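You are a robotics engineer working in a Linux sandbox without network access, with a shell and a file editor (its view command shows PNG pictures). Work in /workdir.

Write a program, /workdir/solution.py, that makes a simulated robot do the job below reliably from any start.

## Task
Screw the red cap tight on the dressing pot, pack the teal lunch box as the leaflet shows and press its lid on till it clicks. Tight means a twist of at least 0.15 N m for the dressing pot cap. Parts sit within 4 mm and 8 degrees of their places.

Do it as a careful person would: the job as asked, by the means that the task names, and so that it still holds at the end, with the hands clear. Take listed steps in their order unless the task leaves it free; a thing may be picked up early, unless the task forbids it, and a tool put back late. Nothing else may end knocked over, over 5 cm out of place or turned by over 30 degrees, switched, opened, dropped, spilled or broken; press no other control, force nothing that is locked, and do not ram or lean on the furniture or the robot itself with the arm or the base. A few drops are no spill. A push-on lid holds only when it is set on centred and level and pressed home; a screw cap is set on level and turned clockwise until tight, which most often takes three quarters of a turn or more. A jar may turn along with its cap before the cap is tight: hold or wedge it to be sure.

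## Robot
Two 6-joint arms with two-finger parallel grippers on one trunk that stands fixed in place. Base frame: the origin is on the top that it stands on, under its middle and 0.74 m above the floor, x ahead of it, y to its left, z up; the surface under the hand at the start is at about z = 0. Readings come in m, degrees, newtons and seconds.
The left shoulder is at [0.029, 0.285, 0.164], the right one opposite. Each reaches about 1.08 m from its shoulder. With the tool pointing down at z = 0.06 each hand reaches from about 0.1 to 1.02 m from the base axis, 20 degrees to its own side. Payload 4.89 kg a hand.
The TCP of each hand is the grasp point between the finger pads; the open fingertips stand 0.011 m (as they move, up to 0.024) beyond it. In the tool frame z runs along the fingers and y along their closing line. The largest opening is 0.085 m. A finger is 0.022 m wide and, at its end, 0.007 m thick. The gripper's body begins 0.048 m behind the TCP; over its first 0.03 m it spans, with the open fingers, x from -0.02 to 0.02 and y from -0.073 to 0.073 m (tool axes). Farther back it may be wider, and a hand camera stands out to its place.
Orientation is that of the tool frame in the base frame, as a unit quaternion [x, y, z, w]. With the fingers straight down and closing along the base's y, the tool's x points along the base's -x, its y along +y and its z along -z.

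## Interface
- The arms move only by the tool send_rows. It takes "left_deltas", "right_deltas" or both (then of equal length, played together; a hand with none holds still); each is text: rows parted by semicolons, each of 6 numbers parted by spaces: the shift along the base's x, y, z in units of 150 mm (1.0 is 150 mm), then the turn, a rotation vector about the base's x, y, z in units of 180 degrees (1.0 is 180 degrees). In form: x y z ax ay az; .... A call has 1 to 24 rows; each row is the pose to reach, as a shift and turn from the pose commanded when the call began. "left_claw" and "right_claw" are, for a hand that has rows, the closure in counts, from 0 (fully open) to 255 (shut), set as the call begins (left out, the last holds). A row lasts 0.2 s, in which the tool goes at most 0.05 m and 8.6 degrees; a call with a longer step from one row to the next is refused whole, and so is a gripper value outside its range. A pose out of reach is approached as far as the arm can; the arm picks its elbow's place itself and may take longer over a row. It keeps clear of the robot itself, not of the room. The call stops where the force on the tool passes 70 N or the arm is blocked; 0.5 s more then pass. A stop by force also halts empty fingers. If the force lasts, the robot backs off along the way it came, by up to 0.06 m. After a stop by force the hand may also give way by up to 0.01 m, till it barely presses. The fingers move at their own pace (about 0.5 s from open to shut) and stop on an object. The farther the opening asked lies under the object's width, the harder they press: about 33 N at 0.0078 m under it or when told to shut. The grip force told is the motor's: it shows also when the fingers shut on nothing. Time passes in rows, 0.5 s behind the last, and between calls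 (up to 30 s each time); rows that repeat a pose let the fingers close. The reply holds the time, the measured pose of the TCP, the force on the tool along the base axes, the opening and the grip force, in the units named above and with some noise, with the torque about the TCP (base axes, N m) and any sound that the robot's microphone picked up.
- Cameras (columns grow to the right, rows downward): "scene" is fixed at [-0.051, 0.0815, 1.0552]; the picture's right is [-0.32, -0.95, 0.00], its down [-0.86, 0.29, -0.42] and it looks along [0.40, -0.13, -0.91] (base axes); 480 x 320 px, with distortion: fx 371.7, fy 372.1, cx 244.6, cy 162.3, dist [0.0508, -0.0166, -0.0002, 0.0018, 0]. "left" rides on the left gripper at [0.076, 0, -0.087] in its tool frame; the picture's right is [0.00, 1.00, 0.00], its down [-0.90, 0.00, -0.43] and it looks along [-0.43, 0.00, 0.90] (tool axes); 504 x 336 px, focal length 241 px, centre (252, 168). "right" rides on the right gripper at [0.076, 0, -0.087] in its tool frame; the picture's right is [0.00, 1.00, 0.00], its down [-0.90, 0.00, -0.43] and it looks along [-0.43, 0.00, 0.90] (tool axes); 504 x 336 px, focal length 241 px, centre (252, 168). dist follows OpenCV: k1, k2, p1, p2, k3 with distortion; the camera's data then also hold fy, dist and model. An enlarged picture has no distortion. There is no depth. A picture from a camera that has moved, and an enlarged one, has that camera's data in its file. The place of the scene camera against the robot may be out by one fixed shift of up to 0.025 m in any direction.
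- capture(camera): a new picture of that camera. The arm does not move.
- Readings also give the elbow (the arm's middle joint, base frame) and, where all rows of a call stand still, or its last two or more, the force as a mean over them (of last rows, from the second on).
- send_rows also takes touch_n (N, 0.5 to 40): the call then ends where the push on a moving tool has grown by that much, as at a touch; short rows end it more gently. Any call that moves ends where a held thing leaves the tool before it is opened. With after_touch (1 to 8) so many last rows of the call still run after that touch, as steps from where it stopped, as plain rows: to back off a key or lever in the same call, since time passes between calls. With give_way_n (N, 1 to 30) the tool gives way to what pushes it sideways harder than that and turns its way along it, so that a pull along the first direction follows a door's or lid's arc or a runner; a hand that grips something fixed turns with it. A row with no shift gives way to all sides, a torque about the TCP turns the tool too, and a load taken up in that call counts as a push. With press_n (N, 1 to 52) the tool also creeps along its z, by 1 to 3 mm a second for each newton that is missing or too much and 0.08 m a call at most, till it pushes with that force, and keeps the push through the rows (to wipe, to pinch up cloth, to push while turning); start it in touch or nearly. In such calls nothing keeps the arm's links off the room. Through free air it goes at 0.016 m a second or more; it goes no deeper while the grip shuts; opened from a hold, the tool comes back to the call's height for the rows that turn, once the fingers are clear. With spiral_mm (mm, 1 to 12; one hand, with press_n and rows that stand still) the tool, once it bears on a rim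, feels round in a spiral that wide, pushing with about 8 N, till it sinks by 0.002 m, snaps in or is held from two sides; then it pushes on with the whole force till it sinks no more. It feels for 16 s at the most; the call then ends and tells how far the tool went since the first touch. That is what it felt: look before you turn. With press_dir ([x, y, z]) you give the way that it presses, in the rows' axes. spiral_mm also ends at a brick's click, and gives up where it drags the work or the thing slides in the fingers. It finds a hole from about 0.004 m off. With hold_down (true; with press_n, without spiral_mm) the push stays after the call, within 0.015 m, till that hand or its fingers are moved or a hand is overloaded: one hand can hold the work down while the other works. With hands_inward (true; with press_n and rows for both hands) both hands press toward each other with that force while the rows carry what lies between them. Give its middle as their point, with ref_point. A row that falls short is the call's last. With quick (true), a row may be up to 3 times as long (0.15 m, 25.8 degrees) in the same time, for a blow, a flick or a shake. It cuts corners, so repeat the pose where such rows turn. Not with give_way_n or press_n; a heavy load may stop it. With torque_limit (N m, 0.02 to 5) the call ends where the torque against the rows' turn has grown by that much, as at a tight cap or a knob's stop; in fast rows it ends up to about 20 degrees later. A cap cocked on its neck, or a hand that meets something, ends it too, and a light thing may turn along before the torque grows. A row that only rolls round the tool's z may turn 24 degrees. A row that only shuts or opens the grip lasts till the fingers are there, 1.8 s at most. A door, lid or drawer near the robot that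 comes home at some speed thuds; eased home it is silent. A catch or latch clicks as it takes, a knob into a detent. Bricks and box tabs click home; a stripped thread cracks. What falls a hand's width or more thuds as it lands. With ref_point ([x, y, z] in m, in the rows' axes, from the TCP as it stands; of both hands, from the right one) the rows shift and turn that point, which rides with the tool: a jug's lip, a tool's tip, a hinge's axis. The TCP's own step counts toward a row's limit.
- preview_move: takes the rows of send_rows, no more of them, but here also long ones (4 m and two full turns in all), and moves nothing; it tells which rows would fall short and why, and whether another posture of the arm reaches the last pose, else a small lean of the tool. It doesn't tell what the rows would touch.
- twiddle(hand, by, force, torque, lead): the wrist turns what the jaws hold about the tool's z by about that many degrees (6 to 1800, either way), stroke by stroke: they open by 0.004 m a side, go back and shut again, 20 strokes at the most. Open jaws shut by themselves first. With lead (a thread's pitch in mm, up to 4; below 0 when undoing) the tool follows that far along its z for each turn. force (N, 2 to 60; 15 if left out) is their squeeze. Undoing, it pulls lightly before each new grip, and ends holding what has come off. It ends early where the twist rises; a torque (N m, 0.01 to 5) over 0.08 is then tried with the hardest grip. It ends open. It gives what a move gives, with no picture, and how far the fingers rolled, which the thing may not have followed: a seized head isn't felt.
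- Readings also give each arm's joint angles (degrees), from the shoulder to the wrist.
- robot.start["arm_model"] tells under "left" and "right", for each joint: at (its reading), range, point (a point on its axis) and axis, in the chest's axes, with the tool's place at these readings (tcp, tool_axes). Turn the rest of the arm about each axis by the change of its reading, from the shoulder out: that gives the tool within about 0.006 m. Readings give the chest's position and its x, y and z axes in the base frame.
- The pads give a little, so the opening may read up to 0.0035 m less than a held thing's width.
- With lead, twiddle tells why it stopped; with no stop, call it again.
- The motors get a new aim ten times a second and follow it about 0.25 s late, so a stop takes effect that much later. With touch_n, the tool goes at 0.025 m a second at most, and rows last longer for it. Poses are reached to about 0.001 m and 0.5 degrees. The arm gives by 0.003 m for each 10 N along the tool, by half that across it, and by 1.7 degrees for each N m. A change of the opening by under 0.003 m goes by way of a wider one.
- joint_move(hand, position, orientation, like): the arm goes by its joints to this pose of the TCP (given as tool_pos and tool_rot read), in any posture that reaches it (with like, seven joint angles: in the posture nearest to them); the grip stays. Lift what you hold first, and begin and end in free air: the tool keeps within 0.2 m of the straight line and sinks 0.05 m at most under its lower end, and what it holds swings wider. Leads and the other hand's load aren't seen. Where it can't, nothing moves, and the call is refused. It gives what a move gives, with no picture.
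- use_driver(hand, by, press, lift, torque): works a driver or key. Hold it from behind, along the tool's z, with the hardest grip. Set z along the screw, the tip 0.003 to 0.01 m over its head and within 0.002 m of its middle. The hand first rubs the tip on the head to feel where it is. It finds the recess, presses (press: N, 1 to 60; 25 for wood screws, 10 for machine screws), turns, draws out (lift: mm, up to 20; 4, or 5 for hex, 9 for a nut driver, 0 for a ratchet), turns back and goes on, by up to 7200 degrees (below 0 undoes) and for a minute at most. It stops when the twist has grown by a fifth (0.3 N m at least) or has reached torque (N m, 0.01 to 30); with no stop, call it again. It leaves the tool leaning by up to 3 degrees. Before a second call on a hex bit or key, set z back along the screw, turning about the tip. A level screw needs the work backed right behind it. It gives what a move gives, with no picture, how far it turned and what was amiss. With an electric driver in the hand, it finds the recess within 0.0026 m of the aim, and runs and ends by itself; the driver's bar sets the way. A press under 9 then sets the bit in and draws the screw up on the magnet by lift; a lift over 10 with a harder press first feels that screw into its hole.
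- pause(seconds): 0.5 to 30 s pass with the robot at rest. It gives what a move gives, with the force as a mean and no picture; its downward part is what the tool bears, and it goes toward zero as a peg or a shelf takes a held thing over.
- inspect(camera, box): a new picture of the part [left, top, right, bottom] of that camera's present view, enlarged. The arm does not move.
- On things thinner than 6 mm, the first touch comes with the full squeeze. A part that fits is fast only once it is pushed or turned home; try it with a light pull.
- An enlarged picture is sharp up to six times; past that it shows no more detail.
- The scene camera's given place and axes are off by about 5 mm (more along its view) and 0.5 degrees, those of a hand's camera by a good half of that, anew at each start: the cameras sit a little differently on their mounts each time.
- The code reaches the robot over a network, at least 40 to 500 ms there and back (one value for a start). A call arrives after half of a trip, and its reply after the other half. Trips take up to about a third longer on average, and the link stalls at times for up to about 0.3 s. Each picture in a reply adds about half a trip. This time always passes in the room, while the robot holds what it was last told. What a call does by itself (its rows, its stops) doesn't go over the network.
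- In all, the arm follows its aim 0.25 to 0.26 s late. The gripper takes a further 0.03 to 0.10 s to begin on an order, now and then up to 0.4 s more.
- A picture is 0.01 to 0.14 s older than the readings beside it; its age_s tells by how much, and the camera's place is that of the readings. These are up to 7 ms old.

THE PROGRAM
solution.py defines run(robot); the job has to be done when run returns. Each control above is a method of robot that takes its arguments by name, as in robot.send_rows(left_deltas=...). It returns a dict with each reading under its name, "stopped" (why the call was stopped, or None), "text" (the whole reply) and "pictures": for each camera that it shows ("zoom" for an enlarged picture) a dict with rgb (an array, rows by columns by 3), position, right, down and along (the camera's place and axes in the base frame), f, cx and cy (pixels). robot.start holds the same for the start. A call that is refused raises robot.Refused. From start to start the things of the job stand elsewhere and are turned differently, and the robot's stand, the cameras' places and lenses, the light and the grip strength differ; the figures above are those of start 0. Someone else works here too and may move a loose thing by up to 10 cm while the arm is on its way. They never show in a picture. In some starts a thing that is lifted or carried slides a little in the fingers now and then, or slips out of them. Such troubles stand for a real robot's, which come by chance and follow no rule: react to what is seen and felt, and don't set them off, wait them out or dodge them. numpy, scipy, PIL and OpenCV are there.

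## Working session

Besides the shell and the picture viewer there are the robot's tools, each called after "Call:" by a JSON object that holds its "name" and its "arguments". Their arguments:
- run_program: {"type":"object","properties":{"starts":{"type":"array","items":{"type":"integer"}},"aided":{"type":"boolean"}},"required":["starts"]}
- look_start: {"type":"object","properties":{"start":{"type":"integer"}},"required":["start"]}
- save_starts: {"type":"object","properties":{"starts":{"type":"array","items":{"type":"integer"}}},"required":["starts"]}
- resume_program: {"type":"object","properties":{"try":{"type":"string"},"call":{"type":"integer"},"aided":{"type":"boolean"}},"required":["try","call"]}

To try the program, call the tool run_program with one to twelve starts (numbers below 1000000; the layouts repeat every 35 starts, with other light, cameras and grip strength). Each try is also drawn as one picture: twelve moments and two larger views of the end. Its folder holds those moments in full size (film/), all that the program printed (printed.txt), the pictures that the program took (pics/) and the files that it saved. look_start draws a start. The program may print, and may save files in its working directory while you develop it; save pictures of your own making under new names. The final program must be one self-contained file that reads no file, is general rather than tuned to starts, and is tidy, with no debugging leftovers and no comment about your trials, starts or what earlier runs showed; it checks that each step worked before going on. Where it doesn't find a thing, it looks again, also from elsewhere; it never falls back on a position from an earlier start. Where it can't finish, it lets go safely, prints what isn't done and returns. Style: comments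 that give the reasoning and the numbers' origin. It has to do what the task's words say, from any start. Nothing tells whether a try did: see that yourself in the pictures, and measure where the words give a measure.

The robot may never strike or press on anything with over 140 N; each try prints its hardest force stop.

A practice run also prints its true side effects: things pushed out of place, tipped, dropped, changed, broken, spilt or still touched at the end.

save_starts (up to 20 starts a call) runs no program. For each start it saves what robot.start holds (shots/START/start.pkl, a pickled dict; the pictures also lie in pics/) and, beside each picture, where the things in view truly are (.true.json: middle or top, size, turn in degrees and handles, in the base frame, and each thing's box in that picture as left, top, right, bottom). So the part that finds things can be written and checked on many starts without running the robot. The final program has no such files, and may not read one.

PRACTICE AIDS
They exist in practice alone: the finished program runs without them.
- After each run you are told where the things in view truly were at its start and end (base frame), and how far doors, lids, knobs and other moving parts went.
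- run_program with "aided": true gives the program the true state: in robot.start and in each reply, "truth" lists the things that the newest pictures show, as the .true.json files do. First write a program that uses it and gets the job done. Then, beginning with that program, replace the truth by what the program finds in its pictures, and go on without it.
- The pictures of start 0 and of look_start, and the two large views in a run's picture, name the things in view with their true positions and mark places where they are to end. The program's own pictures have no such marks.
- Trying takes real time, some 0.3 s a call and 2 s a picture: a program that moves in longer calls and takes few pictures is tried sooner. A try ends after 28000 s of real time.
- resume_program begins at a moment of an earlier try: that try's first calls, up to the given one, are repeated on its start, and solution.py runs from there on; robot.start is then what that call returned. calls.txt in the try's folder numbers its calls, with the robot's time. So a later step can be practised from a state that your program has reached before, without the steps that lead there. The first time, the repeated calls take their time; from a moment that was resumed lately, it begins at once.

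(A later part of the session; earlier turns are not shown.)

```bash
cd /workdir && cat src/80_cap.py src/90_job.py dbg.py x_explore.py; cat off.py t_ex.py
```

```text
# ---------------------------------------------------------------------------------------------
# The cap

THREAD_START = 0.051    # height of the cap's lower edge where it sits on the first thread
RUN_DOWN = 540          # degrees; 4 mm of a 3 mm thread take 480
TIGHT = 0.30            # N m: twice what is asked, and well above the sensor's noise of 0.03


def turned_about(axis, tool, angle):
    """A tool pose turned anticlockwise about the z axis of another pose."""
    return axis @ turn(Z * angle) @ inverse(axis) @ tool


def cap_grasp(pot, yaw=0):
    return pot @ turn(Z * yaw) @ pinch_pose(*CAPPED_POT.pinches[0][:3])


def find_stroke(hand, pot):
    """The longest clear clockwise stroke over the standing pot: (first yaw, degrees), or None."""
    yaws = np.arange(0, 360, 10)
    tools = np.array([cap_grasp(shift(pot[:3, 3]), yaw) for yaw in yaws])
    body, things = hand.air(tools, 0.06, (POT, CAP), 0)
    air = np.min([body, things - 0.003, hand.air(shift(Z * 0.06) @ tools, 0.06)[0]], 0)
    for steps in range(16, 7, -2):
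        least = np.min([np.roll(air, k) for k in range(-1, steps + 2)], 0)
        if least.max() > 0:
            return yaws[least.argmax()], 10 * steps
    return None


def stand_pot(cell):
    """Get the pot to stand flat where a hand can turn over it.  Returns that hand and its stroke."""
    for _ in range(4):
        pot = cell.table.poses[POT]
        for hand in sorted(cell.hands.values(), key=lambda hand: np.linalg.norm(hand.foot - pot[:3, 3])):
            if tilt_of(pot) < 2.5 and pot[2, 3] < 2 * BOARD_TOP and (stroke := find_stroke(hand, pot)):
                return hand, stroke
        relocate(cell, POT, pot[:3, 3])
    raise Trouble('the pot does not come to stand where it can be capped')


def screw_cap_on(cell):
    """Set the cap on the standing pot and run it down.  Ends with the capped pot in a hand."""
    cell.locate(POT)
    hand, (yaw, stroke) = stand_pot(cell)
    pot = shift(cell.table.poses[POT][:3, 3]) @ turn(Z * yaw)
    cell.locate(CAP)
    fetch(cell, CAP, lambda plan: plan.hand is hand and (0, pot), pot[:3, 3])
    for _ in range(3):
        hand.go(pot @ shift(Z * 0.105) @ inverse(hand.load_pose), then=[cap_grasp(pot, -a) for a in range(0, stroke + 1, 40)])
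        measure_load(hand)
        fit = Fit(POT, [hand.picture(POT.around(pot, 0.012))], pot, ON_THE_TABLE / [10, 10, 1, 1, 1, 1000], FAR_REACH[2:])
        if fit.share < 0.5:
            raise Trouble('the pot has moved')
        pot = cell.table.poses[POT] = fit.pose
        hand.load_pose = squared(hand.load_pose)
        seated = pot @ shift(Z * THREAD_START) @ inverse(hand.load_pose)
        hand.settle(shift(Z * 0.02) @ seated)
        hand.feel(shift(-Z * 0.004) @ seated)
        if hand.pose[2, 3] < seated[2, 3] + 0.003:      # on the rim it would be 5 mm higher
            break
        hand.follow([shift(Z * 0.03) @ hand.pose])
    else:
        raise Trouble('the cap does not go over the neck')

    # Pressed on the table, the pot stays put against the light friction of the thread.
    hand.load = None
    del cell.table.poses[POT]
    cell.table.poses[CAPPED_POT] = pot
    for done in range(0, RUN_DOWN, stroke):
        if done:
            hand.set_opening(0.056)
            hand.follow([cap_grasp(pot) @ shift(-Z * 0.0015 * max(0, 2 - done / 160))], angle=20)
            hand.grasp(CAP.size[0])
        rows = [turned_about(pot, hand.pose, -angle) for angle in np.linspace(0, min(stroke, RUN_DOWN - done), 22)]
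        hand.send([hand.pose] * 2 + rows, press_n=12)
        hand.ease(12)
    hand.set_opening(0.056)
    hand.follow([cap_grasp(pot, -stroke / 2)], angle=20)
    hand.grasp(CAP.size[0])
    hand.take(CAPPED_POT, pot)
    hand.withdraw()
    return hand


def side_grasp(pot, lean):
    """The tool's pose for holding the pot's body from the side, well under the cap."""
    return pot @ pointing_down([0, 0, 0.016], 0 if lean > 0 else 180, lean) @ shift(Z * (0.012 - fingertip(POT.size[0])))


def find_meeting(cell, hand):
    """A pose in the air for the pot that hangs in the hand, at which the other hand can hold it
    from the side that faces away from this hand's camera.  Returns it and that hand's lean."""
    x, y, _ = cell.table.leaflet_foot
    options = [(shift([px, py, height]) @ turn(Z * yaw), lean)
               for px in x - np.array([0.06, 0.12, 0.18]) for py in y + np.arange(-0.3, 0.31, 0.1)
               for height, lean in ((0.125, -90), (0.16, -90), (0.19, 90)) for yaw in range(0, 360, 20)]
    pots = np.array([pot for pot, _ in options])
    sides = np.array([side_grasp(*option) for option in options])
    tops = [pots @ turn(Z * angle) @ inverse(hand.load_pose) for angle in (30, 0, -30)]
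    body, things = np.min([hand.air(top) for top in tops]
                          + [hand.other.air(sides @ shift(-Z * back), 0.07) for back in (0, 0.09)], 0)
    over_box = block_gap(np.insert(pots[:, None, :3, 3] * [1, 1, 0], 3, 0, axis=2), cell.table.poses[BOX], BOX.size / 2)
    costs = (cell.whim(len(pots)) + 40 * pots[:, 2, 3] - 100 * np.minimum(body, 0.04) - 30 * np.minimum(over_box, 0.1)
             + 5 * np.linalg.norm(pots[:, :3, 3] - hand.pose[:3, 3], axis=1))
    for k in np.argsort(costs):
        if body[k] > 0.005 and things[k] > WAY_MARGIN:
            arms = [np.concatenate(solve_arm(h.side, poses)[2:], 1) for h, poses in
                    ((hand, np.array([top[k] for top in tops])), (hand.other, sides[k] @ np.array([np.eye(4), shift(-Z * 0.09)])))]
            if ball_gap(arms[0], arms[1].reshape(-1, 4)).min() > 0.06:
                return options[k]
    raise Trouble('the hands find no room to meet')


def tighten_cap(cell, hand):
    """Twist the cap tight while the other hand holds the pot; on the table the pot would turn along."""
    holder = hand.other
    hand.load_pose = squared(hand.load_pose)
    pot, lean = find_meeting(cell, hand)
    holder.set_opening(0.07)
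    hand.go(pot @ inverse(hand.load_pose))
    holder.go(side_grasp(pot, lean) @ shift(-Z * 0.09), other_stays=True)
    view = holder.picture(CAPPED_POT.around(pot, 0.015))
    if Fit(POT, [view], pot, IN_THE_FINGERS.max() * FREE).share < 0.4:
        raise Trouble('the pot has not come along with its cap')
    measure_load(hand, [view])
    pot = hand.pose @ squared(hand.load_pose)
    hand.follow([turned_about(pot, hand.pose, 30)])
    start = hand.pose
    try:
        holder.settle(side_grasp(pot, lean) @ shift(-Z * 0.06))
        if holder.feel(side_grasp(pot, lean)) or gap(holder.pose, side_grasp(pot, lean))[0] > 0.004:
            raise Trouble('the holding hand did not get round the pot')
        holder.grasp(POT.size[0])
        for _ in range(14):
            if hand.send([turned_about(pot, hand.pose, -2.5 * (k + 1)) for k in range(24)], torque_limit=TIGHT):
                break
            hand.set_opening(0.056)
            hand.follow([start], angle=20)
            hand.grasp(CAP.size[0])
        else:
            raise Trouble('the cap does not come tight')
    finally:
        holder.set_opening(0.07)
        holder.follow([side_grasp(pot, lean) @ shift(-Z * 0.09)], step=0.02)
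    set_aside(cell, hand)


def cap_pot(cell):
    if CAPPED_POT in cell.table.poses:
        cell.locate(CAPPED_POT)
        hand = fetch(cell, CAPPED_POT, lambda plan: (0, None), cell.table.poses[CAPPED_POT][:3, 3]).hand
    else:
        hand = screw_cap_on(cell)
    tighten_cap(cell, hand)


# ---------------------------------------------------------------------------------------------
# Packing the box

def fetch_for_box(cell, part):
    """Take a part by a grasp with which it can go to its place.  Returns the hand, and the
    part's place in the box's frame."""
    box = cell.table.poses[BOX]
    goals = np.array([box @ shift(PLACES[part]) @ turn(Z * yaw) for yaw in ((0,) if part.turns == 1 else (0, 180))])
    plan = fetch(cell, part, lambda plan: choose_goal(plan.hand, plan.grasp, goals, cell.whim(len(goals))), box[:3, 3])
    return plan.hand, inverse(box) @ plan.goal


def misfit(table, part, pose):
    """How far a part is from its place in the box: (distance, angle)."""
    place = table.place_of(part, pose)
    return np.linalg.norm(apply(pose, part.middle) - apply(place, part.middle)), gap(pose, place)[1]


def sits_right(table, fit):
    """Within 4 mm and 8 degrees is asked; the rest is left for the error of measuring."""
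    distance, angle = misfit(table, fit.part, fit.pose)
    return fit.share > 0.5 and distance < 0.0034 and angle < 6


def pack(cell, part):
    table = cell.table
    if misfit(table, part, cell.locate(part))[0] > 0.0034:
        hand, place = fetch_for_box(cell, part)
        for _ in range(4):
            hand.go(hand.raised(table.poses[BOX] @ place @ inverse(hand.load_pose)))
            measure_load(hand)
            box = Fit(BOX, [hand.picture(BOX.around(table.poses[BOX]))], table.poses[BOX], ON_THE_TABLE / 10, FAR_REACH[2:])
            if box.share < 0.55:
                cell.locate(BOX)
                continue
            table.move_box(box.pose)
            if not part.turns:
                hand.load_pose = squared(hand.load_pose)
            tool = box.pose @ place @ inverse(hand.load_pose)
            tool[2, 3] += max(0, LOWEST_TIPS[part] - apply(tool, Z * fingertip(hand.opening))[2])
            hand.settle(shift(Z * (CLUTTER + 0.006 - PLACES[part][2])) @ box.pose @ place @ inverse(hand.load_pose))
            hand.feel(tool)
            if hand.pose[2, 3] < tool[2, 3] + 0.004:
                break
            hand.withdraw()
        else:
            raise Trouble(f'the {part.name} does not go into its cell')
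        release(hand, 0.005)
        table.poses[part] = table.place_of(part, table.poses[part])
    fit, = cell.look_into_box([part])
    if not sits_right(table, fit):
        raise Trouble(f'the {part.name} does not sit in its place')
    table.packed.append(part)


def close_box(cell):
    table = cell.table
    cell.locate(LID)
    hand, place = fetch_for_box(cell, LID)
    hand.go(hand.raised(table.poses[BOX] @ place @ inverse(hand.load_pose)))
    measure_load(hand)
    tool = table.poses[BOX] @ place @ inverse(hand.load_pose)
    hand.settle(shift(Z * 0.016) @ tool)
    hand.feel(shift(-Z * 0.002) @ tool)
    if hand.pose[2, 3] > tool[2, 3] + 0.006:
        hand.send([hand.pose] * 4, press_n=10, spiral_mm=4)
    heard = cell.reading['text']
    for force in (15, 25, 35, 45):
        hand.send([hand.pose] * 6, press_n=force)
        heard += cell.reading['text']
        if 'snap' in heard or 'click' in heard:
            break
    hand.ease(force)
    if 'snap' not in heard and 'click' not in heard:
        raise Trouble('the lid does not click')
    release(hand, 0.014)


# ---------------------------------------------------------------------------------------------
# The job

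def recover(cell):
    """After a setback: get the hands empty and up out of the clutter."""
    for hand in cell.hands.values():
        if not hand.load:
            if hand.read('grip_force') > 3:
                hand.set_opening(hand.opening + 0.012)
            hand.withdraw()
    for hand in cell.hands.values():
        if hand.load:
            set_aside(cell, hand)


def persist(cell, step, *arguments):
    """Try a step till it works.  Returns whether it did."""
    for cell.setbacks in range(6):
        try:
            recover(cell)
            step(cell, *arguments)
            return True
        except Trouble as trouble:
            print(f'Setback: {trouble}.')
    return False


def run(robot):
    cell = Cell(robot)
    steps = [('find the parts', Cell.explore), ('screw the cap tight', cap_pot)]
    steps += [(f'pack the {part.name}', pack, part) for part in LOWEST_TIPS]
    steps += [('press the lid on', close_box)]
    while steps and persist(cell, *steps[0][1:]):
        steps.pop(0)
    persist(cell, recover)
    for hand in cell.hands.values():
        hand.follow([shift(Z * 0.05) @ hand.pose])
    print('Not done: ' + ', '.join(step[0] for step in steps) + '.' if steps else 'The lunch box is packed and shut.')


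# ---- development harness (never part of the final file)
import time as _time, pickle as _pickle, traceback as _tb
np.set_printoptions(linewidth=200,suppress=True)
_N={BOX:'teal lunch box',ICE:'ice brick',SALAD:'salad tub',CHICKPEAS:'chickpea tub',POT:'dressing pot',FORK:'lunch fork',CAP:'dressing pot cap',LID:'lunch box lid',CAPPED_POT:'dressing pot'}
_T={}; _S={'calls':0,'pics':0,'cell':None}; _LOG=open('log.txt','w')
def log(*a):
    c=_S['cell']; print(f"[{_S['calls']:3d} p{_S['pics']:3d} t{c.reading['time']:.0f}]",*a,file=_LOG); _LOG.flush()
_print=print
def print(*a,**k):
    if 'file' not in k: log('PRINT',*a)
    _print(*a,**k)
class _Spy:
    def __init__(s,r): s.r=r; s.Refused=r.Refused; s.start=r.start
    def __getattr__(s,k):
        def f(**kw):
            r=getattr(s.r,k)(**kw); _S['calls']+=1; _S['pics']+=len(r.get('pictures') or {})
            for t in r.get('truth',[]): _T[t['name']]=t
            x=[l for l in r['text'].split('\n') if l.startswith('heard')]
            o={k:v for k,v in kw.items() if not k.endswith('deltas')}
            if k=='send_rows' and (x or r.get('stopped') or {'press_n','torque_limit','touch_n'}&set(o)):
                d='left' if 'left_deltas' in kw else 'right'
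                log('    ',d[0],o,(np.array(r[d+'_tool_pos'])*1000).round(1),'j6',r[d+'_joint angles'][-1],'F',r[d+'_ft_force'],'T',r[d+'_wrist_torque'],r[d+'_opening'],(r.get('stopped') or '')[:130],x)
            return r
        return f
def _err(part,pose):
    t=_T.get(_N.get(part))
    if not t: return f'{(apply(pose,part.middle)*1000).round(0)} tilt {tilt_of(pose):.1f} yaw {yaw_of(pose):.0f}'
    mid=apply(pose,POT.middle if part is CAPPED_POT else part.middle); per=360/part.turns if part.turns else 1e-9
    return f"at {(mid*1000).round(0)} err {((mid-t['centre'])*1000).round(1)} tilt {tilt_of(pose):.1f}/{t['tilt']} dyaw {(yaw_of(pose)-t['yaw']+per/2)%per-per/2:.1f}"
def _wrap(owner,name,after=None,before=None):
    g=globals(); f=getattr(owner,name) if owner else g[name]
    def w(*a,**k):
        if before: log(name,before(*a,**k))
        r=f(*a,**k)
        if after: log(name,after(r,*a,**k))
        return r
    setattr(owner,name,w) if owner else g.__setitem__(name,w)
_FI=Fit.__init__
def _fi(s,part,views,*a,**k):
    _FI(s,part,views,*a,**k); _S['fit']=s; _S.setdefault('fits',[]).append(s)
Fit.__init__=_fi
def _f(f): return 'none' if f is None else f"{f.part.name} {_err(f.part,f.pose)} sh {f.shares.round(2)} n {f.tried} doubt {f.doubt[:3].max()*1000:.1f}"
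_wrap(Cell,'calibrate',lambda r,c,h:f"{h.side} {_f(_S['fit'])} mount {(h.mount[:3,3]*1000).round(1)} {turn_between(np.eye(4),h.mount).round(2)}")
_wrap(Cell,'examine',lambda r,c,p,x:_f(r))
_wrap(Cell,'overview',before=lambda c:'')
_wrap(Cell,'look_into_box',lambda r,c,p:' | '.join(_f(f)+f' misfit {np.round(np.array(misfit(c.table,f.part,f.pose))*[1000,1],1)}' for f in r))
_wrap(None,'pick',lambda r,c,p:f"grip {p.hand.grip} {p.hand.read('grip_force')}",lambda c,p:f"{p.part.name} {p.hand.side} cost {p.cost:.1f} lean {180-tilt_of(p.grasp):.0f} open {p.opening:.3f} tool yaw {yaw_of(p.pose@p.grasp@turn(Y*180)):.0f} goal {None if p.goal is None else p.goal[:3,3].round(3)}")
_ml=measure_load
def measure_load(h,views=()):
    b=h.load_pose.copy(); _S['fits']=[]
    try: _ml(h,views)
    finally: log('in hand',h.load.name,_err(h.load,h.pose@h.load_pose),'moved',((apply(h.load_pose,h.load.middle)-apply(b,h.load.middle))*1000).round(1),turn_between(b,h.load_pose).round(1),'sh',[round(float(f.share),2) for f in _S['fits']],_S['fits'][0].tried)
_wrap(Table,'move_box',lambda r,t,p:_err(BOX,p))
_wrap(Hand,'feel',lambda r,h,g,f=4:f"{r} off {((h.pose[:3,3]-g[:3,3])*1000).round(1)} last fit {_f(_S['fit'])}")
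_wrap(None,'relocate',before=lambda c,p,n:p.name)
_wrap(None,'set_aside',before=lambda c,h:h.load.name)
_wrap(None,'find_meeting',lambda r,c,h:f'{r[0][:3,3].round(3)} yaw {yaw_of(r[0]):.0f} lean {r[1]}')
_wrap(None,'stand_pot',lambda r,c:f'{r[0].side} {r[1]}')
_fo=Hand.follow
def _follow(self,way,*a,**k):
    try: _fo(self,way,*a,**k)
    except NoWay as e:
        log('FELL',self.side,self.pose[:3,3].round(3),way[-1][:3,3].round(3),self.read('joint angles'),np.round(self.air(self.pose[None]),3).ravel(),ball_gap(self.balls(self.pose[None]),self.other.balls(self.other.pose[None])).round(3),[l for l in self.cell.reading['text'].split('\n') if not l.startswith(('left_','right_','chest'))]); raise
Hand.follow=_follow
_CI=Cell.__init__
def _ci(s,r): _CI(s,r); _S['cell']=s
Cell.__init__=_ci
_run=run
def run(robot):
    t0=_time.time(); c0=_time.process_time()
    try: _run(_Spy(robot))
    except Exception:
        log(_tb.format_exc()); raise
    finally: _print(f"real {_time.time()-t0:.0f} cpu {_time.process_time()-c0:.0f} calls {_S['calls']} pics {_S['pics']}")
_VI=View.__init__; _VS=[]
def _vi(s,hand,picture=None):
    _VI(s,hand,picture)
    if picture is not None:
        import inspect as _i
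        st=[f for f in _i.stack(0)[1:7] if f.function not in('w','picture','<listcomp>','_vi')]; L=st[0].frame.f_locals
        part=L.get('part') or (L.get('parts') or [None])[0]
        s.id=len(_VS)
        _VS.append(dict(id=s.id,call=_S['calls'],tag=st[0].function,part=part.name if part else None,side=hand.side,png=cv2.imencode('.png',picture['rgb'])[1],gains=hand.gains,stated=s.stated,focal=s.focal,centre=s.centre,links=s.links.astype(np.float32),things={p.name:t.copy() for p,t in s.things.items()},truth={k:dict(v) for k,v in _T.items()},pose=hand.pose,opening=hand.opening,load=hand.load and hand.load.name))
View.__init__=_vi
_run2=run
def run(robot):
    try: _run2(robot)
    finally: _pickle.dump(dict(views=_VS,mounts={s:h.mount for s,h in _S['cell'].hands.items()}),open('views.pkl','wb'))
def _loc(self,part):
    t=_T.get(_N[part]); pose=self.table.poses[part]
    if t and np.linalg.norm(pose[:2,3]-t['centre'][:2])>0.05: log('LEAD WRONG',part.name,pose[:3,3].round(3),t['centre']); pose=shift(t['centre'])
    for k in range(2 if part in(POT,CHICKPEAS) else 1):
        self.setbacks=3*k
        fit=self.examine(part,apply(pose,part.middle))
        if fit: self.table.poses[part]=fit.pose
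    self.setbacks=0
Cell.locate=_loc
def _run(robot):
    c=Cell(robot); c.explore()
import glob,pickle,sys,time
exec(''.join(open(f).read() for f in sorted(glob.glob('/workdir/src/*.py'))))
from mont import mont
np.set_printoptions(linewidth=250,suppress=True)
NAMES={'teal lunch box':BOX,'ice brick':ICE,'salad tub':SALAD,'chickpea tub':CHICKPEAS,'dressing pot':POT,'lunch fork':FORK,'dressing pot cap':CAP,'lunch box lid':LID}
TN={v:k for k,v in NAMES.items()}; TN[CAPPED_POT]='dressing pot'
BYNAME={p.name:p for p in list(NAMES.values())+[CAPPED_POT,LEAFLET,*BOARDS]}
class Fake: pass
def setpose(c,side,T,op):
    c.reading[side+'_tool_pos']=T[:3,3]; c.reading[side+'_tool_rot']=Rotation.from_matrix(T[:3,:3]).as_quat(); c.reading[side+'_opening']=op
def load(f):
    d=pickle.load(open(f,'rb')); c=Fake(); c.reading={}; c.table=Table(); c.hands={s:Hand(c,s) for s in('left','right')}
    for l in d['log']:
        h=c.hands[l['hand']]; setpose(c,h.side,l['pose'],l['opening']); setpose(c,h.other.side,l['other'],l.get('other_opening',0.085)); l['view']=View(h,l['pic'])
        if 'mount' in l: h.mount=l['mount']
    return c,d['log'],d.get('truth')
def views(run,tag=None,part=None):
    d=pickle.load(open(f'/workdir/runs/{run}/views.pkl' if '/' not in run else run+'/views.pkl','rb')); H={}
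    for s,m in d['mounts'].items(): H[s]=Fake(); H[s].mount=m
    out=[]
    for r in d['views']:
        if (tag and r['tag']!=tag) or (part and r['part']!=part.name): continue
        v=View.__new__(View); v.__dict__.update(r); v.hand=H[r['side']]; v.things={BYNAME[k]:t for k,t in r['things'].items()}
        v.raw=cv2.imdecode(r['png'],1); v.rgb=cv2.GaussianBlur(v.raw.astype(np.float32),(0,0),0.6)*r['gains']; v.rgb=v.rgb.clip(0,255*r['gains'].min()); out.append(v)
    return out
def tpose(t):
    p=NAMES[t['name']]; T=shift(t['centre'])@turn(Z*t['yaw'])
    if t['tilt']>60: T=T@turn(X*90)
    return T@shift(-p.middle)
def img(v): return np.clip(v.rgb[:,:,::-1],0,255).astype(np.uint8).copy()
def draw(v,part,pose,reach=0.0012,up=1):
    im=img(v)
    if up>1: im=cv2.resize(im,None,fx=up,fy=up,interpolation=cv2.INTER_CUBIC)
    def dot(p,c): cv2.circle(im,(int(((p[0]+.5)*up-.5)*16),int(((p[1]+.5)*up-.5)*16)),14,c,-1,cv2.LINE_AA,4)
    al=[p for _,p,_ in outline_points(v,part,pose)]+[np.linspace(a,b,2+int(np.linalg.norm(b-a)/0.006)) for a,b in part.ridges]
    P=apply(pose,np.vstack(al))
    for p,s in zip(v.project(P).clip(-1e3,2e3),v.shows(P)&~v.crosses(v.things.keys()-{part},P)): dot(p,(255,0,255) if s else (255,255,255))
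    pts,pl,_=find_edges(v,part,pose,reach)
    if len(pts):
        m=(pl*apply(inverse(v.camera),apply(pose,pts))).sum(1)
        for p,e in zip(v.project(apply(pose,pts)),m): dot(p,(0,0,0) if abs(e)<max(1,0.0008/v.pixel_size(pose[:3,3])) else (0,0,255))
    return im
STARTS=(0,1,2,4,6,7,8,11,13,15,17,20)
exec(open('off.py').read())
import os
parts=[BYNAME[n] for n in sys.argv[1].split(',')]; runs=sys.argv[2:] or sorted(glob.glob('runs/018*'))
ims=[];lab=[]
for p in parts:
    E=[];t0=time.time()
    for r in runs:
        V=views(r,'examine',p); k=0
        while k+3<len(V):
            w=V[k:k+4]
            if w[1].focal<245 and p.size[0]<0.1: k+=1; continue
            k+=4; t=w[3].truth.get(TN[p])
            if not t or 'start35' in r and p in(ICE,SALAD): continue
            pts=[];sc=[]
            for v in w[::2]:
                s,pose=spot(p,[v],(t['centre'][:2],[0.1,0.1]))[0]; pts.append(apply(pose,Z*p.pattern_height)); sc.append(s)
                if p.topples: pts[-1]=blot_middle(v,p,pts[-1])
            mid=meeting_point(w[1::2],pts)+p.middle-Z*p.pattern_height
            f=best_fit(p,w[1::2],mid,yaw_of(pose)); free=Fit(p,w[1::2],f.pose,FREE,NEAR_REACH); per=360/p.turns if p.turns else 1e-9
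            e=(apply(f.pose,p.middle)-t['centre'])*1000; ef=(apply(free.pose,p.middle)-t['centre'])*1000
            row=[*e,tilt_of(f.pose)-t['tilt'],(yaw_of(f.pose)-t['yaw']+per/2)%per-per/2,ef[2],tilt_of(free.pose)-t['tilt'],f.share,f.shares.min(),min(sc),np.linalg.norm(mid-t['centre'])*1000]; E.append(row)
            if abs(e).max()>1.5 or abs(row[3])>2.5 or abs(row[4])>2 or f.share<0.68:
                print('  ',r[-7:],w[0].id,t['tilt'],np.round(row,2)); ims+=[draw(v,p,f.pose) for v in w[1::2]]; lab+=[r[-7:]]*2
    E=np.array(E); print(p.name,len(E),'med',np.median(E,0).round(2),'mad',np.median(abs(E-np.median(E,0)),0).round(2),'min',E[:,7:10].min(0).round(2),f'{(time.time()-t0)/len(E):.1f}s')
if ims: mont(ims[:12],'v/m.png',4,0.75,lab)
```

View /workdir/start0/pics/000_scene.png

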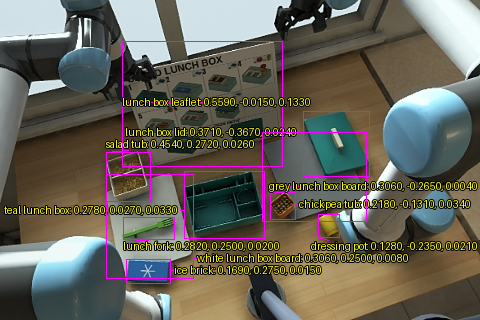

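```bash
cd /workdir && cat v/starts.txt | head -120; ls; ls runs | tail -30
```

```text
0 [0.5335, 0.1745, 0.3058] [0.5901, -0.2966, 0.2907] [-0.0, -0.0001, 0.1641] [-0.05  0.08  1.06]
     teal lunch box [0.278, 0.027, 0.033] [0.2, 0.135, 0.066] -94.0 0
     ice brick [0.169, 0.275, 0.015] [0.11, 0.055, 0.016] 69.0 8
     salad tub [0.454, 0.272, 0.026] [0.127, 0.097, 0.04] 2.0 6
     chickpea tub [0.218, -0.131, 0.034] [0.058, 0.046, 0.056] 109.0 11
     dressing pot [0.128, -0.235, 0.021] [0.042, 0.042, 0.056] -86.0 90
     lunch fork [0.282, 0.25, 0.02] [0.145, 0.022, 0.008] -90.0 0
     lunch box lid [0.371, -0.367, 0.024] [0.208, 0.142, 0.036] 177.0 3
     lunch box leafle [0.559, -0.015, 0.133] [0.42, 0.193, 0.265] -93.0 0
     white lunch box  [0.306, 0.25, 0.008] [0.2, 0.26, 0.016] -90.0 0
     grey lunch box b [0.306, -0.265, 0.004] [0.24, 0.26, 0.008] -90.0 0
1 [0.4741, 0.4116, 0.3544] [0.466, -0.0907, 0.3504] [0.0001, 0.0001, 0.164] [-0.27 -1.28  1.12]
     teal lunch box [0.204, 0.092, 0.033] [0.2, 0.135, 0.066] -174.0 0
     ice brick [0.381, 0.203, 0.012] [0.11, 0.055, 0.016] -132.0 4
     salad tub [0.448, 0.412, 0.028] [0.127, 0.097, 0.04] -124.0 0
     chickpea tub [0.299, -0.03, 0.033] [0.058, 0.046, 0.056] -8.0 14
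     dressing pot [0.154, -0.031, 0.028] [0.042, 0.042, 0.056] -141.0 0
     lunch fork [0.333, 0.353, 0.02] [0.145, 0.022, 0.008] -89.0 0
     dressing pot cap [0.236, -0.163, 0.015] [0.044, 0.044, 0.014] -105.0 0
     lunch box lid [0.428, -0.242, 0.025] [0.208, 0.142, 0.036] 94.0 3
     lunch box leafle [0.606, 0.1, 0.133] [0.42, 0.193, 0.265] -90.0 0
     grey lunch box b [0.356, -0.165, 0.004] [0.24, 0.26, 0.008] -90.0 0
     white lunch box  [0.357, 0.353, 0.008] [0.2, 0.26, 0.016] -89.0 0
2 [0.5283, 0.3331, 0.2891] [0.5493, -0.1128, 0.2926] [0.0, -0.0001, 0.1642] [ 0.03 -0.62  0.63]
     teal lunch box [0.372, 0.114, 0.033] [0.2, 0.135, 0.066] -87.0 0
     ice brick [0.21, 0.325, 0.014] [0.11, 0.055, 0.016] -179.0 6
     salad tub [0.463, 0.439, 0.028] [0.127, 0.097, 0.04] -179.0 0
     chickpea tub [0.195, 0.053, 0.028] [0.058, 0.046, 0.056] 59.0 0
     dressing pot [0.208, -0.237, 0.032] [0.042, 0.042, 0.056] 171.0 15
     lunch fork [0.33, 0.363, 0.02] [0.145, 0.022, 0.008] -89.0 0
     dressing pot cap [0.211, -0.08, 0.012] [0.044, 0.044, 0.014] 180.0 13
     lunch box lid [0.384, -0.123, 0.026] [0.208, 0.142, 0.036] 87.0 0
     lunch box leafle [0.606, 0.082, 0.133] [0.42, 0.193, 0.265] -88.0 0
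     white lunch box  [0.354, 0.364, 0.008] [0.2, 0.26, 0.016] -89.0 0
     grey lunch box b [0.356, -0.165, 0.004] [0.24, 0.26, 0.008] -90.0 0
3 [0.5039, 0.3819, 0.2816] [0.6533, -0.282, 0.2722] [-0.0001, 0.0, 0.164] [-0.43  0.79  1.54]
     teal lunch box [0.189, 0.054, 0.033] [0.2, 0.135, 0.066] 175.0 0
     ice brick [0.053, 0.219, 0.008] [0.11, 0.055, 0.016] -104.0 0
     salad tub [0.401, 0.348, 0.028] [0.127, 0.097, 0.04] -9.0 0
     chickpea tub [0.059, -0.295, 0.028] [0.058, 0.046, 0.056] 7.0 0
     dressing pot [0.134, -0.156, 0.028] [0.042, 0.042, 0.056] -34.0 0
     lunch fork [0.286, 0.316, 0.02] [0.145, 0.022, 0.008] -90.0 0
     dressing pot cap [0.1, -0.072, 0.007] [0.044, 0.044, 0.014] -86.0 0
     lunch box lid [0.35, -0.228, 0.026] [0.208, 0.142, 0.036] -92.0 0
     white lunch box  [0.31, 0.316, 0.008] [0.2, 0.26, 0.016] -90.0 0
     lunch box leafle [0.567, 0.029, 0.133] [0.42, 0.193, 0.265] -90.0 0
     grey lunch box b [0.31, -0.227, 0.004] [0.24, 0.26, 0.008] -92.0 0
4 [0.5608, 0.0175, 0.2611] [0.477, -0.4626, 0.3242] [-0.0001, 0.0, 0.1641] [0.04 0.01 1.1 ]
     teal lunch box [0.183, -0.012, 0.033] [0.2, 0.135, 0.066] -9.0 0
     ice brick [0.096, 0.162, 0.008] [0.11, 0.055, 0.016] 12.0 0
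     salad tub [0.381, 0.145, 0.028] [0.127, 0.097, 0.04] 96.0 0
     chickpea tub [0.408, -0.044, 0.028] [0.058, 0.046, 0.056] -118.0 0
     dressing pot [0.006, -0.256, 0.028] [0.042, 0.042, 0.056] 148.0 0
     lunch fork [0.282, 0.2, 0.02] [0.145, 0.022, 0.008] -90.0 0
     dressing pot cap [0.228, -0.338, 0.015] [0.044, 0.044, 0.014] 63.0 0
     lunch box lid [0.344, -0.337, 0.026] [0.208, 0.142, 0.036] -91.0 0
     lunch box leafle [0.573, -0.072, 0.133] [0.42, 0.193, 0.265] -90.0 0
     grey lunch box b [0.304, -0.336, 0.004] [0.24, 0.26, 0.008] -91.0 0
     white lunch box  [0.306, 0.2, 0.008] [0.2, 0.26, 0.016] -90.0 0
5 [0.5804, 0.2494, 0.3306] [0.523, -0.202, 0.2851] [-0.0001, -0.0, 0.1638] [0.05 0.05 1.08]
     teal lunch box [0.352, 0.004, 0.033] [0.2, 0.135, 0.066] 16.0 0
     ice brick [0.231, 0.183, 0.016] [0.11, 0.055, 0.016] -70.0 0
     salad tub [0.417, 0.349, 0.028] [0.127, 0.097, 0.04] 158.0 0
     chickpea tub [0.109, 0.02, 0.028] [0.058, 0.046, 0.056] 20.0 0
     dressing pot [0.164, -0.157, 0.028] [0.042, 0.042, 0.056] -27.0 0
     lunch fork [0.306, 0.251, 0.02] [0.145, 0.022, 0.008] -89.0 0
     dressing pot cap [0.104, -0.289, 0.007] [0.044, 0.044, 0.014] -158.0 0
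     lunch box lid [0.367, -0.249, 0.026] [0.208, 0.142, 0.036] -108.0 0
     lunch box leafle [0.607, 0.012, 0.133] [0.42, 0.193, 0.265] -88.0 0
     grey lunch box b [0.356, -0.269, 0.004] [0.24, 0.26, 0.008] -89.0 0
     white lunch box  [0.33, 0.251, 0.008] [0.2, 0.26, 0.016] -89.0 0
6 [0.5511, 0.1055, 0.343] [0.6203, -0.4995, 0.3311] [0.0001, -0.0002, 0.1639] [ 0.04 -0.03  1.15]
     teal lunch box [0.344, 0.002, 0.033] [0.2, 0.135, 0.066] -87.0 0
     ice brick [0.231, 0.185, 0.016] [0.11, 0.055, 0.016] -69.0 11
     salad tub [0.438, 0.327, 0.028] [0.127, 0.097, 0.04] -172.0 0
     chickpea tub [0.175, 0.03, 0.028] [0.058, 0.046, 0.056] 32.0 0
     dressing pot [0.211, -0.279, 0.033] [0.042, 0.042, 0.056] 143.0 17
     lunch fork [0.332, 0.269, 0.02] [0.145, 0.022, 0.008] -85.0 0
     dressing pot cap [0.242, -0.37, 0.015] [0.044, 0.044, 0.014] 158.0 0
     lunch box lid [0.418, -0.342, 0.026] [0.208, 0.142, 0.036] 83.0 0
     lunch box leafle [0.606, 0.0, 0.133] [0.42, 0.193, 0.265] -90.0 0
     white lunch box  [0.356, 0.271, 0.008] [0.2, 0.26, 0.016] -85.0 0
7 [0.5579, 0.0586, 0.3616] [0.6162, -0.433, 0.3271] [0.0001, -0.0, 0.164] [-0.1  -1.18  0.89]
     teal lunch box [0.28, -0.067, 0.033] [0.2, 0.135, 0.066] -87.0 0
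     ice brick [0.11, 0.086, 0.014] [0.11, 0.055, 0.016] 172.0 6
     salad tub [0.396, 0.216, 0.027] [0.127, 0.097, 0.04] -69.0 6
     chickpea tub [0.208, -0.495, 0.032] [0.058, 0.046, 0.056] 111.0 13
     dressing pot [0.244, -0.287, 0.036] [0.042, 0.042, 0.056] 41.0 0
     dressing pot cap [0.036, -0.19, 0.007] [0.044, 0.044, 0.014] 29.0 0
     lunch box lid [0.404, -0.331, 0.026] [0.208, 0.142, 0.036] 82.0 0
     lunch box leafle [0.609, -0.062, 0.133] [0.42, 0.193, 0.265] -90.0 0
     grey lunch box b [0.356, -0.365, 0.004] [0.24, 0.26, 0.008] -90.0 0
8 [0.5686, 0.2786, 0.3057] [0.5366, -0.1636, 0.272] [0.0, 0.0, 0.164] [ 0.08 -0.77  0.68]
     teal lunch box [0.217, 0.039, 0.033] [0.2, 0.135, 0.066] -179.0 0
     ice brick [0.216, 0.336, 0.015] [0.11, 0.055, 0.016] 110.0 8
     salad tub [0.456, 0.34, 0.028] [0.127, 0.097, 0.04] -169.0 0
     chickpea tub [0.401, -0.044, 0.028] [0.058, 0.046, 0.056] 50.0 0
     dressing pot [0.115, -0.083, 0.028] [0.042, 0.042, 0.056] 13.0 0
     lunch fork [0.332, 0.25, 0.02] [0.145, 0.022, 0.008] -90.0 0
     dressing pot cap [0.204, -0.293, 0.012] [0.044, 0.044, 0.014] 11.0 13
     lunch box lid [0.388, -0.302, 0.026] [0.208, 0.142, 0.036] -92.0 0
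     lunch box leafle [0.6, -0.04, 0.133] [0.42, 0.193, 0.265] -89.0 0
     grey lunch box b [0.348, -0.301, 0.004] [0.24, 0.26, 0.008] -92.0 0
     white lunch box  [0.356, 0.25, 0.008] [0.2, 0.26, 0.016] -90.0 0
9 [0.5608, 0.0149, 0.3499] [0.5948, -0.4493, 0.3049] [0.0, -0.0001, 0.1639] [0.06 0.04 1.11]
     teal lunch box [0.215, -0.08, 0.033] [0.2, 0.135, 0.066] -107.0 0
     ice brick [0.314, 0.118, 0.016] [0.11, 0.055, 0.016] -24.0 0
     salad tub [0.356, 0.24, 0.028] [0.127, 0.097, 0.04] 176.0 0
     chickpea tub [0.418, -0.109, 0.028] [0.058, 0.046, 0.056] -179.0 0
     dressing pot [0.457, -0.228, 0.033] [0.042, 0.042, 0.056] -51.0 17
     lunch fork [0.242, 0.194, 0.02] [0.145, 0.022, 0.008] -102.0 0
     dressing pot cap [0.103, -0.27, 0.007] [0.044, 0.044, 0.014] -104.0 0
     lunch box lid [0.412, -0.466, 0.026] [0.208, 0.142, 0.036] 82.0 0
     lunch box leafle [0.605, -0.048, 0.133] [0.42, 0.193, 0.265] -91.0 0
     grey lunch box b [0.355, -0.36, 0.004] [0.24, 0.26, 0.008] -92.0 0
10 [0.5105, 0.233, 0.2589] [0.5238, -0.3256, 0.3215] [0.0002, -0.0001, 0.1642] [-0.13  0.06  1.04]
     teal lunch box [0.37, 0.07, 0.033] [0.2, 0.135, 0.066] -13.0 0
     ice brick [0.161, 0.244, 0.013] [0.11, 0.055, 0.016] 41.0 6
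     salad tub [0.42, 0.365, 0.028] [0.127, 0.097, 0.04] 94.0 0
     chickpea tub [0.138, 0.095, 0.028] [0.058, 0.046, 0.056] 124.0 0
__pycache__
collect.py
data
dbg.py
dev.py
e1.py
e2.py
e3.py
exp_base.py
final.py
fit0.py
fit1.py
fit2.py
fit3.py
fit4.py
mk.sh
mont.py
off.py
pics
room.py
runs
shots
showc.py
solution.py
src
start0
t_box.py
t_cal.py
t_col.py
t_edge.py
t_ex.py
t_fit.py
t_kin.py
t_m.py
t_prof.py
t_self.py
t_self2.py
t_shape.py
t_show.py
t_spot.py
t_x.py
v
x_explore.py
009_start20
009_start4
009_start6
009_start7
009_start8
010_start16
011_start16
012_start1
012_start13
012_start16
012_start2
013_start16
014_start16
014_start51
015_start51
016_start13
016_start48
017_start13
018_start35
018_start38
018_start40
018_start44
018_start45
018_start46
018_start47
018_start49
018_start51
018_start53
018_start54
018_start56
```

```bash
cd /workdir && cat t_cal.py; time python t_ex.py "lunch box lid,ice brick,salad tub,fork,cap" 2>&1 | tail -5; time python t_ex.py "lid,ice brick,salad tub,fork,cap"
```

```text
exec(open('off.py').read())
ims=[]
for r in ('018_start44','018_start49'):
    V=[v for v in views(r,'calibrate')][1:5]; t=V[-1].truth['teal lunch box']
    h=V[0].hand; f=Fit(BOX,V,tpose(t),ON_THE_TABLE,hand=h); print(f.shares,h.mount[:3,3])
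    ims+=[draw(v,BOX,f.pose) for v in V]
mont(ims,'v/m.png',4,0.8)
Traceback (most recent call last):
  File "/workdir/t_ex.py", line 3, in <module>
    parts=[BYNAME[n] for n in sys.argv[1].split(',')]; runs=sys.argv[2:] or sorted(glob.glob('runs/018*'))
           ~~~~~~^^^
KeyError: 'lunch box lid'
   start45 14 0 [-0.23  1.33 -2.06  0.13  0.06 -2.05  0.13  0.97  0.95  0.88  2.5 ]
   start47 14 0 [-0.38  0.02 -0.    0.    0.36 -0.64  0.34  0.6   0.49  0.65  0.  ]
lid 10 med [-0.21  0.09 -0.    0.    0.26  0.03  0.33  0.77  0.64  0.81  2.45] mad [0.2  0.33 0.   0.   0.17 0.25 0.09 0.04 0.11 0.03 1.55] min [0.6  0.49 0.65] 1.3s
   start40 18 0 [-0.8   1.08  4.97 15.26 -0.56  4.85 15.21  0.78  0.72  0.83  7.78]
   start46 18 5 [ 0.68  1.45  2.14 -1.09  0.22  2.11 -1.03  0.78  0.67  0.78  5.27]
   start51 18 5 [-0.62  1.28  3.66  8.69  0.42  3.67  8.73  0.77  0.72  0.84  4.68]
   start54 18 0 [-0.33  1.51 -1.8   1.78 -0.54 -1.77  1.77  0.83  0.74  0.81  4.  ]
   start56 18 0 [ 0.85  1.25  0.6  11.14  0.17  0.54 10.85  0.59  0.43  0.84  1.66]
ice brick 9 med [-0.33  1.08  0.6   1.61  0.08  1.02  1.77  0.81  0.72  0.84  5.16] mad [0.5  0.43 0.6  1.61 0.15 1.1  1.11 0.04 0.03 0.03 0.48] min [0.59 0.43 0.75] 0.8s
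   start40 22 0 [-0.53 -0.01  1.92  0.39  0.26  1.92  0.39  0.9   0.81  0.47  2.  ]
   start54 22 0 [ 0.79  0.26  1.74  0.8  -0.61  1.75  0.78  0.79  0.71  0.49  4.2 ]
   start56 22 0 [ 0.06  0.03  1.74  1.17 -0.29  1.74  1.17  0.78  0.57  0.41  6.6 ]
salad tub 9 med [ 0.51 -0.01  0.52  0.57 -0.19  0.52  0.68  0.86  0.75  0.41  4.2 ] mad [0.24 0.47 0.52 0.54 0.12 0.33 0.43 0.07 0.12 0.04 1.51] min [0.75 0.57 0.35] 1.0s
   start35 26 0 [-0.15  0.16  0.78 11.    0.04  0.71 10.47  0.93  0.88  0.98  0.  ]
   start38 26 0 [-0.8  -0.21 -0.97  4.64  0.39 -0.98  5.27  0.93  0.91  0.9   2.8 ]
   start40 26 0 [-0.42 -0.58  0.92  4.06 -0.57  0.95  3.95  0.82  0.62  0.86  1.26]
   start56 26 0 [ 0.02 -0.95  1.33 16.32 -0.54  1.32 16.34  0.77  0.77  0.75  0.  ]
fork 10 med [-0.28 -0.34  0.    0.46 -0.16  0.63  4.51  0.81  0.74  0.84  1.64] mad [0.24 0.53 0.39 0.46 0.21 0.32 2.46 0.04 0.13 0.04 1.48] min [0.76 0.54 0.75] 1.6s
   start38 46 0 [ 0.23  0.05  1.42  6.18 -0.    1.41  5.24  0.83  0.72  0.84  4.  ]
   start45 46 0 [-0.32 -0.48 -1.56  3.33 -0.   -1.61  2.97  0.94  0.89  0.83  1.54]
   start54 46 0 [ 0.89 -0.17 -1.57  3.8  -0.   -1.55  4.76  0.76  0.74  0.84  1.51]
cap 10 med [ 0.05 -0.07 -0.    1.61 -0.   -0.39  2.25  0.86  0.81  0.85  3.77] mad [0.36 0.21 0.37 1.61 0.   0.77 0.7  0.08 0.07 0.01 0.87] min [0.71 0.67 0.83] 0.6s
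real	0m1.064s
user	0m1.187s
sys	0m0.082s

real	0m52.259s
user	0m59.250s
sys	0m0.488s
```

```bash
cd /workdir && cat src/*.py | diff final.py - ; cp final.py v/final_018.py
```

```text
94a95,97
> WALL = 0.003        # the thickness of the walls and dividers
> 
> 
112a116,128
> def rim(length, width, height, corner):
>     """The four straight stretches of a tub's rim, as (start, end)."""
>     x, y = (length - WALL) / 2, (width - WALL) / 2
>     return [line for side in (-1, 1) for line in ([[corner - x, side * y, height], [x - corner, side * y, height]],
>                                                   [[side * x, corner - y, height], [side * x, y - corner, height]])]
> 
> 
> def ring(diameter, height):
>     """A round rim, as short straight stretches."""
>     points = [apply(turn(Z * angle), [(diameter - WALL) / 2, 0, height]) for angle in range(0, 361, 15)]
>     return list(zip(points, points[1:]))
> 
> 
151d166
< WALL = 0.003
166,167c181
<              ridges=[[[-0.056, side * 0.047, 0.040], [0.056, side * 0.047, 0.040]] for side in (-1, 1)]
<              + [[[x, -0.041, 0.040], [x, 0.041, 0.040]] for x in (-0.062, 0, 0.062)],
---
>              ridges=rim(0.127, 0.097, 0.040, 0.006) + [[[0, -0.041, 0.040], [0, 0.041, 0.040]]],
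173c187
<            topples=[Y * 90, Y * 180], pinches=[(0, 0.042, 0.022, (0,))])
---
>            ridges=ring(0.037, 0.056), topples=[Y * 90, Y * 180], pinches=[(0, 0.042, 0.022, (0,))])
184c198
<                  marked=1, topples=[X * 90, Y * 90, Y * 180],
---
>                  ridges=rim(0.058, 0.046, 0.056, 0.004), marked=1, topples=[X * 90, Y * 90, Y * 180],
234c248
<            'red': (358, 14, 0.42), 'yellow': (50, 10, 0.55), 'orange': (22, 10, 0.61)}
---
>            'red': (358, 14, 0.42), 'yellow': (54, 14, 0.55), 'orange': (22, 10, 0.61)}
252a267,268
>     if colour == 'yellow':      # in bright light its red and green are cut off, and it turns pale
>         least = least - 0.45 * ramp(hue, 48, 8) * ramp(value, 170, 60)
283a300
>         self.rgb = self.rgb.clip(0, 255 * hand.gains.min())      # what was cut off stays white
352c369
< def find_steps(view, colour, pixels, outward, reach):
---
> def find_steps(view, colour, pixels, outward, size, reach):
354c371,373
<     offsets = np.arange(-np.ceil(reach) - 4, np.ceil(reach) + 4.1, 0.5)
---
>     glint = int(np.clip(0.005 / size, 3, 16))       # samples, of half a pixel, in 2.5 mm
>     count = 2 * int(np.ceil(reach))
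>     offsets = np.arange(-count - 8 - glint, count + 9 + glint) / 2
356c375,382
<     total = np.cumsum(colour_share(lines, colour), axis=1)
---
>     shares = colour_share(lines, colour)
>     if colour != 'handle':
>         # A rounded edge glints white; a thin bright line right beyond the colour belongs to it.
>         light = np.log(lines[..., 2] + 10)
>         thin = light - ndimage.grey_opening(light, (1, 2 * glint + 1))
>         behind = ndimage.maximum_filter1d(shares, glint + 1, origin=glint // 2)
>         shares = np.maximum(shares, np.minimum(ramp(thin, 0.12, 0.1), behind))
>     lines, total, offsets = lines[:, glint:-glint], np.cumsum(shares[:, glint:-glint], axis=1), offsets[glint:-glint]
360,364c386,389
<     # The edge lies where the blur has mixed the colours of its two sides half and half.
<     window = lines[rows[:, None], best[:, None] + np.arange(2, 16)]
<     inner, outer = window[:, :2].mean(1, keepdims=True), window[:, -2:].mean(1, keepdims=True)
<     mix = ((window - outer) * (inner - outer)).sum(2) / (((inner - outer) ** 2).sum(2) + 1e-6)
<     return offsets[best + 2] - 0.25 + 0.5 * np.clip(mix, 0, 1).sum(1), step[rows, best] > 0.4
---
>     # The edge lies at the steepest change of colour close to that step.
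>     slope = np.linalg.norm(lines[:, 2:] - lines[:, :-2], axis=2)[rows[:, None], best[:, None] + np.arange(3, 13)]
>     weight = (slope - 0.6 * slope.max(1, keepdims=True)).clip(0) + 1e-6
>     return offsets[best + 4] + 0.5 * (weight @ np.arange(10)) / weight.sum(1), step[rows, best] > 0.4
391c416
<     if len(part.ridges):
---
>     if len(part.ridges) and angle_between(view.camera[:3, 3] - apply(pose, part.ridges[0, 0]), pose[:3, 2]) < 65:
394,395c419,420
<             count = int(np.linalg.norm(end - start) / 0.004)
<             points.append(np.linspace(start, end, count))
---
>             count = int(np.ceil(np.linalg.norm(end - start) / min(0.004, part.radius / 14)))
>             points.append(start + (end - start) * (np.arange(count)[:, None] + 0.5) / count)
411c436
<             offsets, found = find_steps(view, colour, pixels, directions, pixel_reach)
---
>             offsets, found = find_steps(view, colour, pixels, directions, np.median(size), pixel_reach)
568a594,607
> 
> 
> def blot_middle(view, part, point):
>     """The middle of the coloured blot that a tall part makes round a point, at that point's height."""
>     rows, columns = np.indices(view.rgb.shape[:2])
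>     near = np.hypot(*(np.stack([columns, rows]) - view.project(point)[:, None, None])) < 1.6 * part.radius / view.pixel_size(point)
>     mask = near & (np.max([colour_share(view.rgb, colour) for colour, _ in part.pieces], 0) > 0.5)
>     labels, count = ndimage.label(ndimage.binary_dilation(ndimage.binary_opening(mask), iterations=2))
>     if not count:
>         return point
>     blot = np.argwhere(labels == 1 + np.bincount(labels.ravel())[1:].argmax())[:, ::-1]
>     moments = cv2.moments(cv2.convexHull(blot.astype(np.int32)))
>     ray = view.camera[:3, :3] @ np.append((np.array([moments['m10'], moments['m01']]) / moments['m00'] - view.centre) / view.focal, 1)
>     return view.camera[:3, 3] + ray * (point[2] - view.camera[2, 3]) / ray[2]
```

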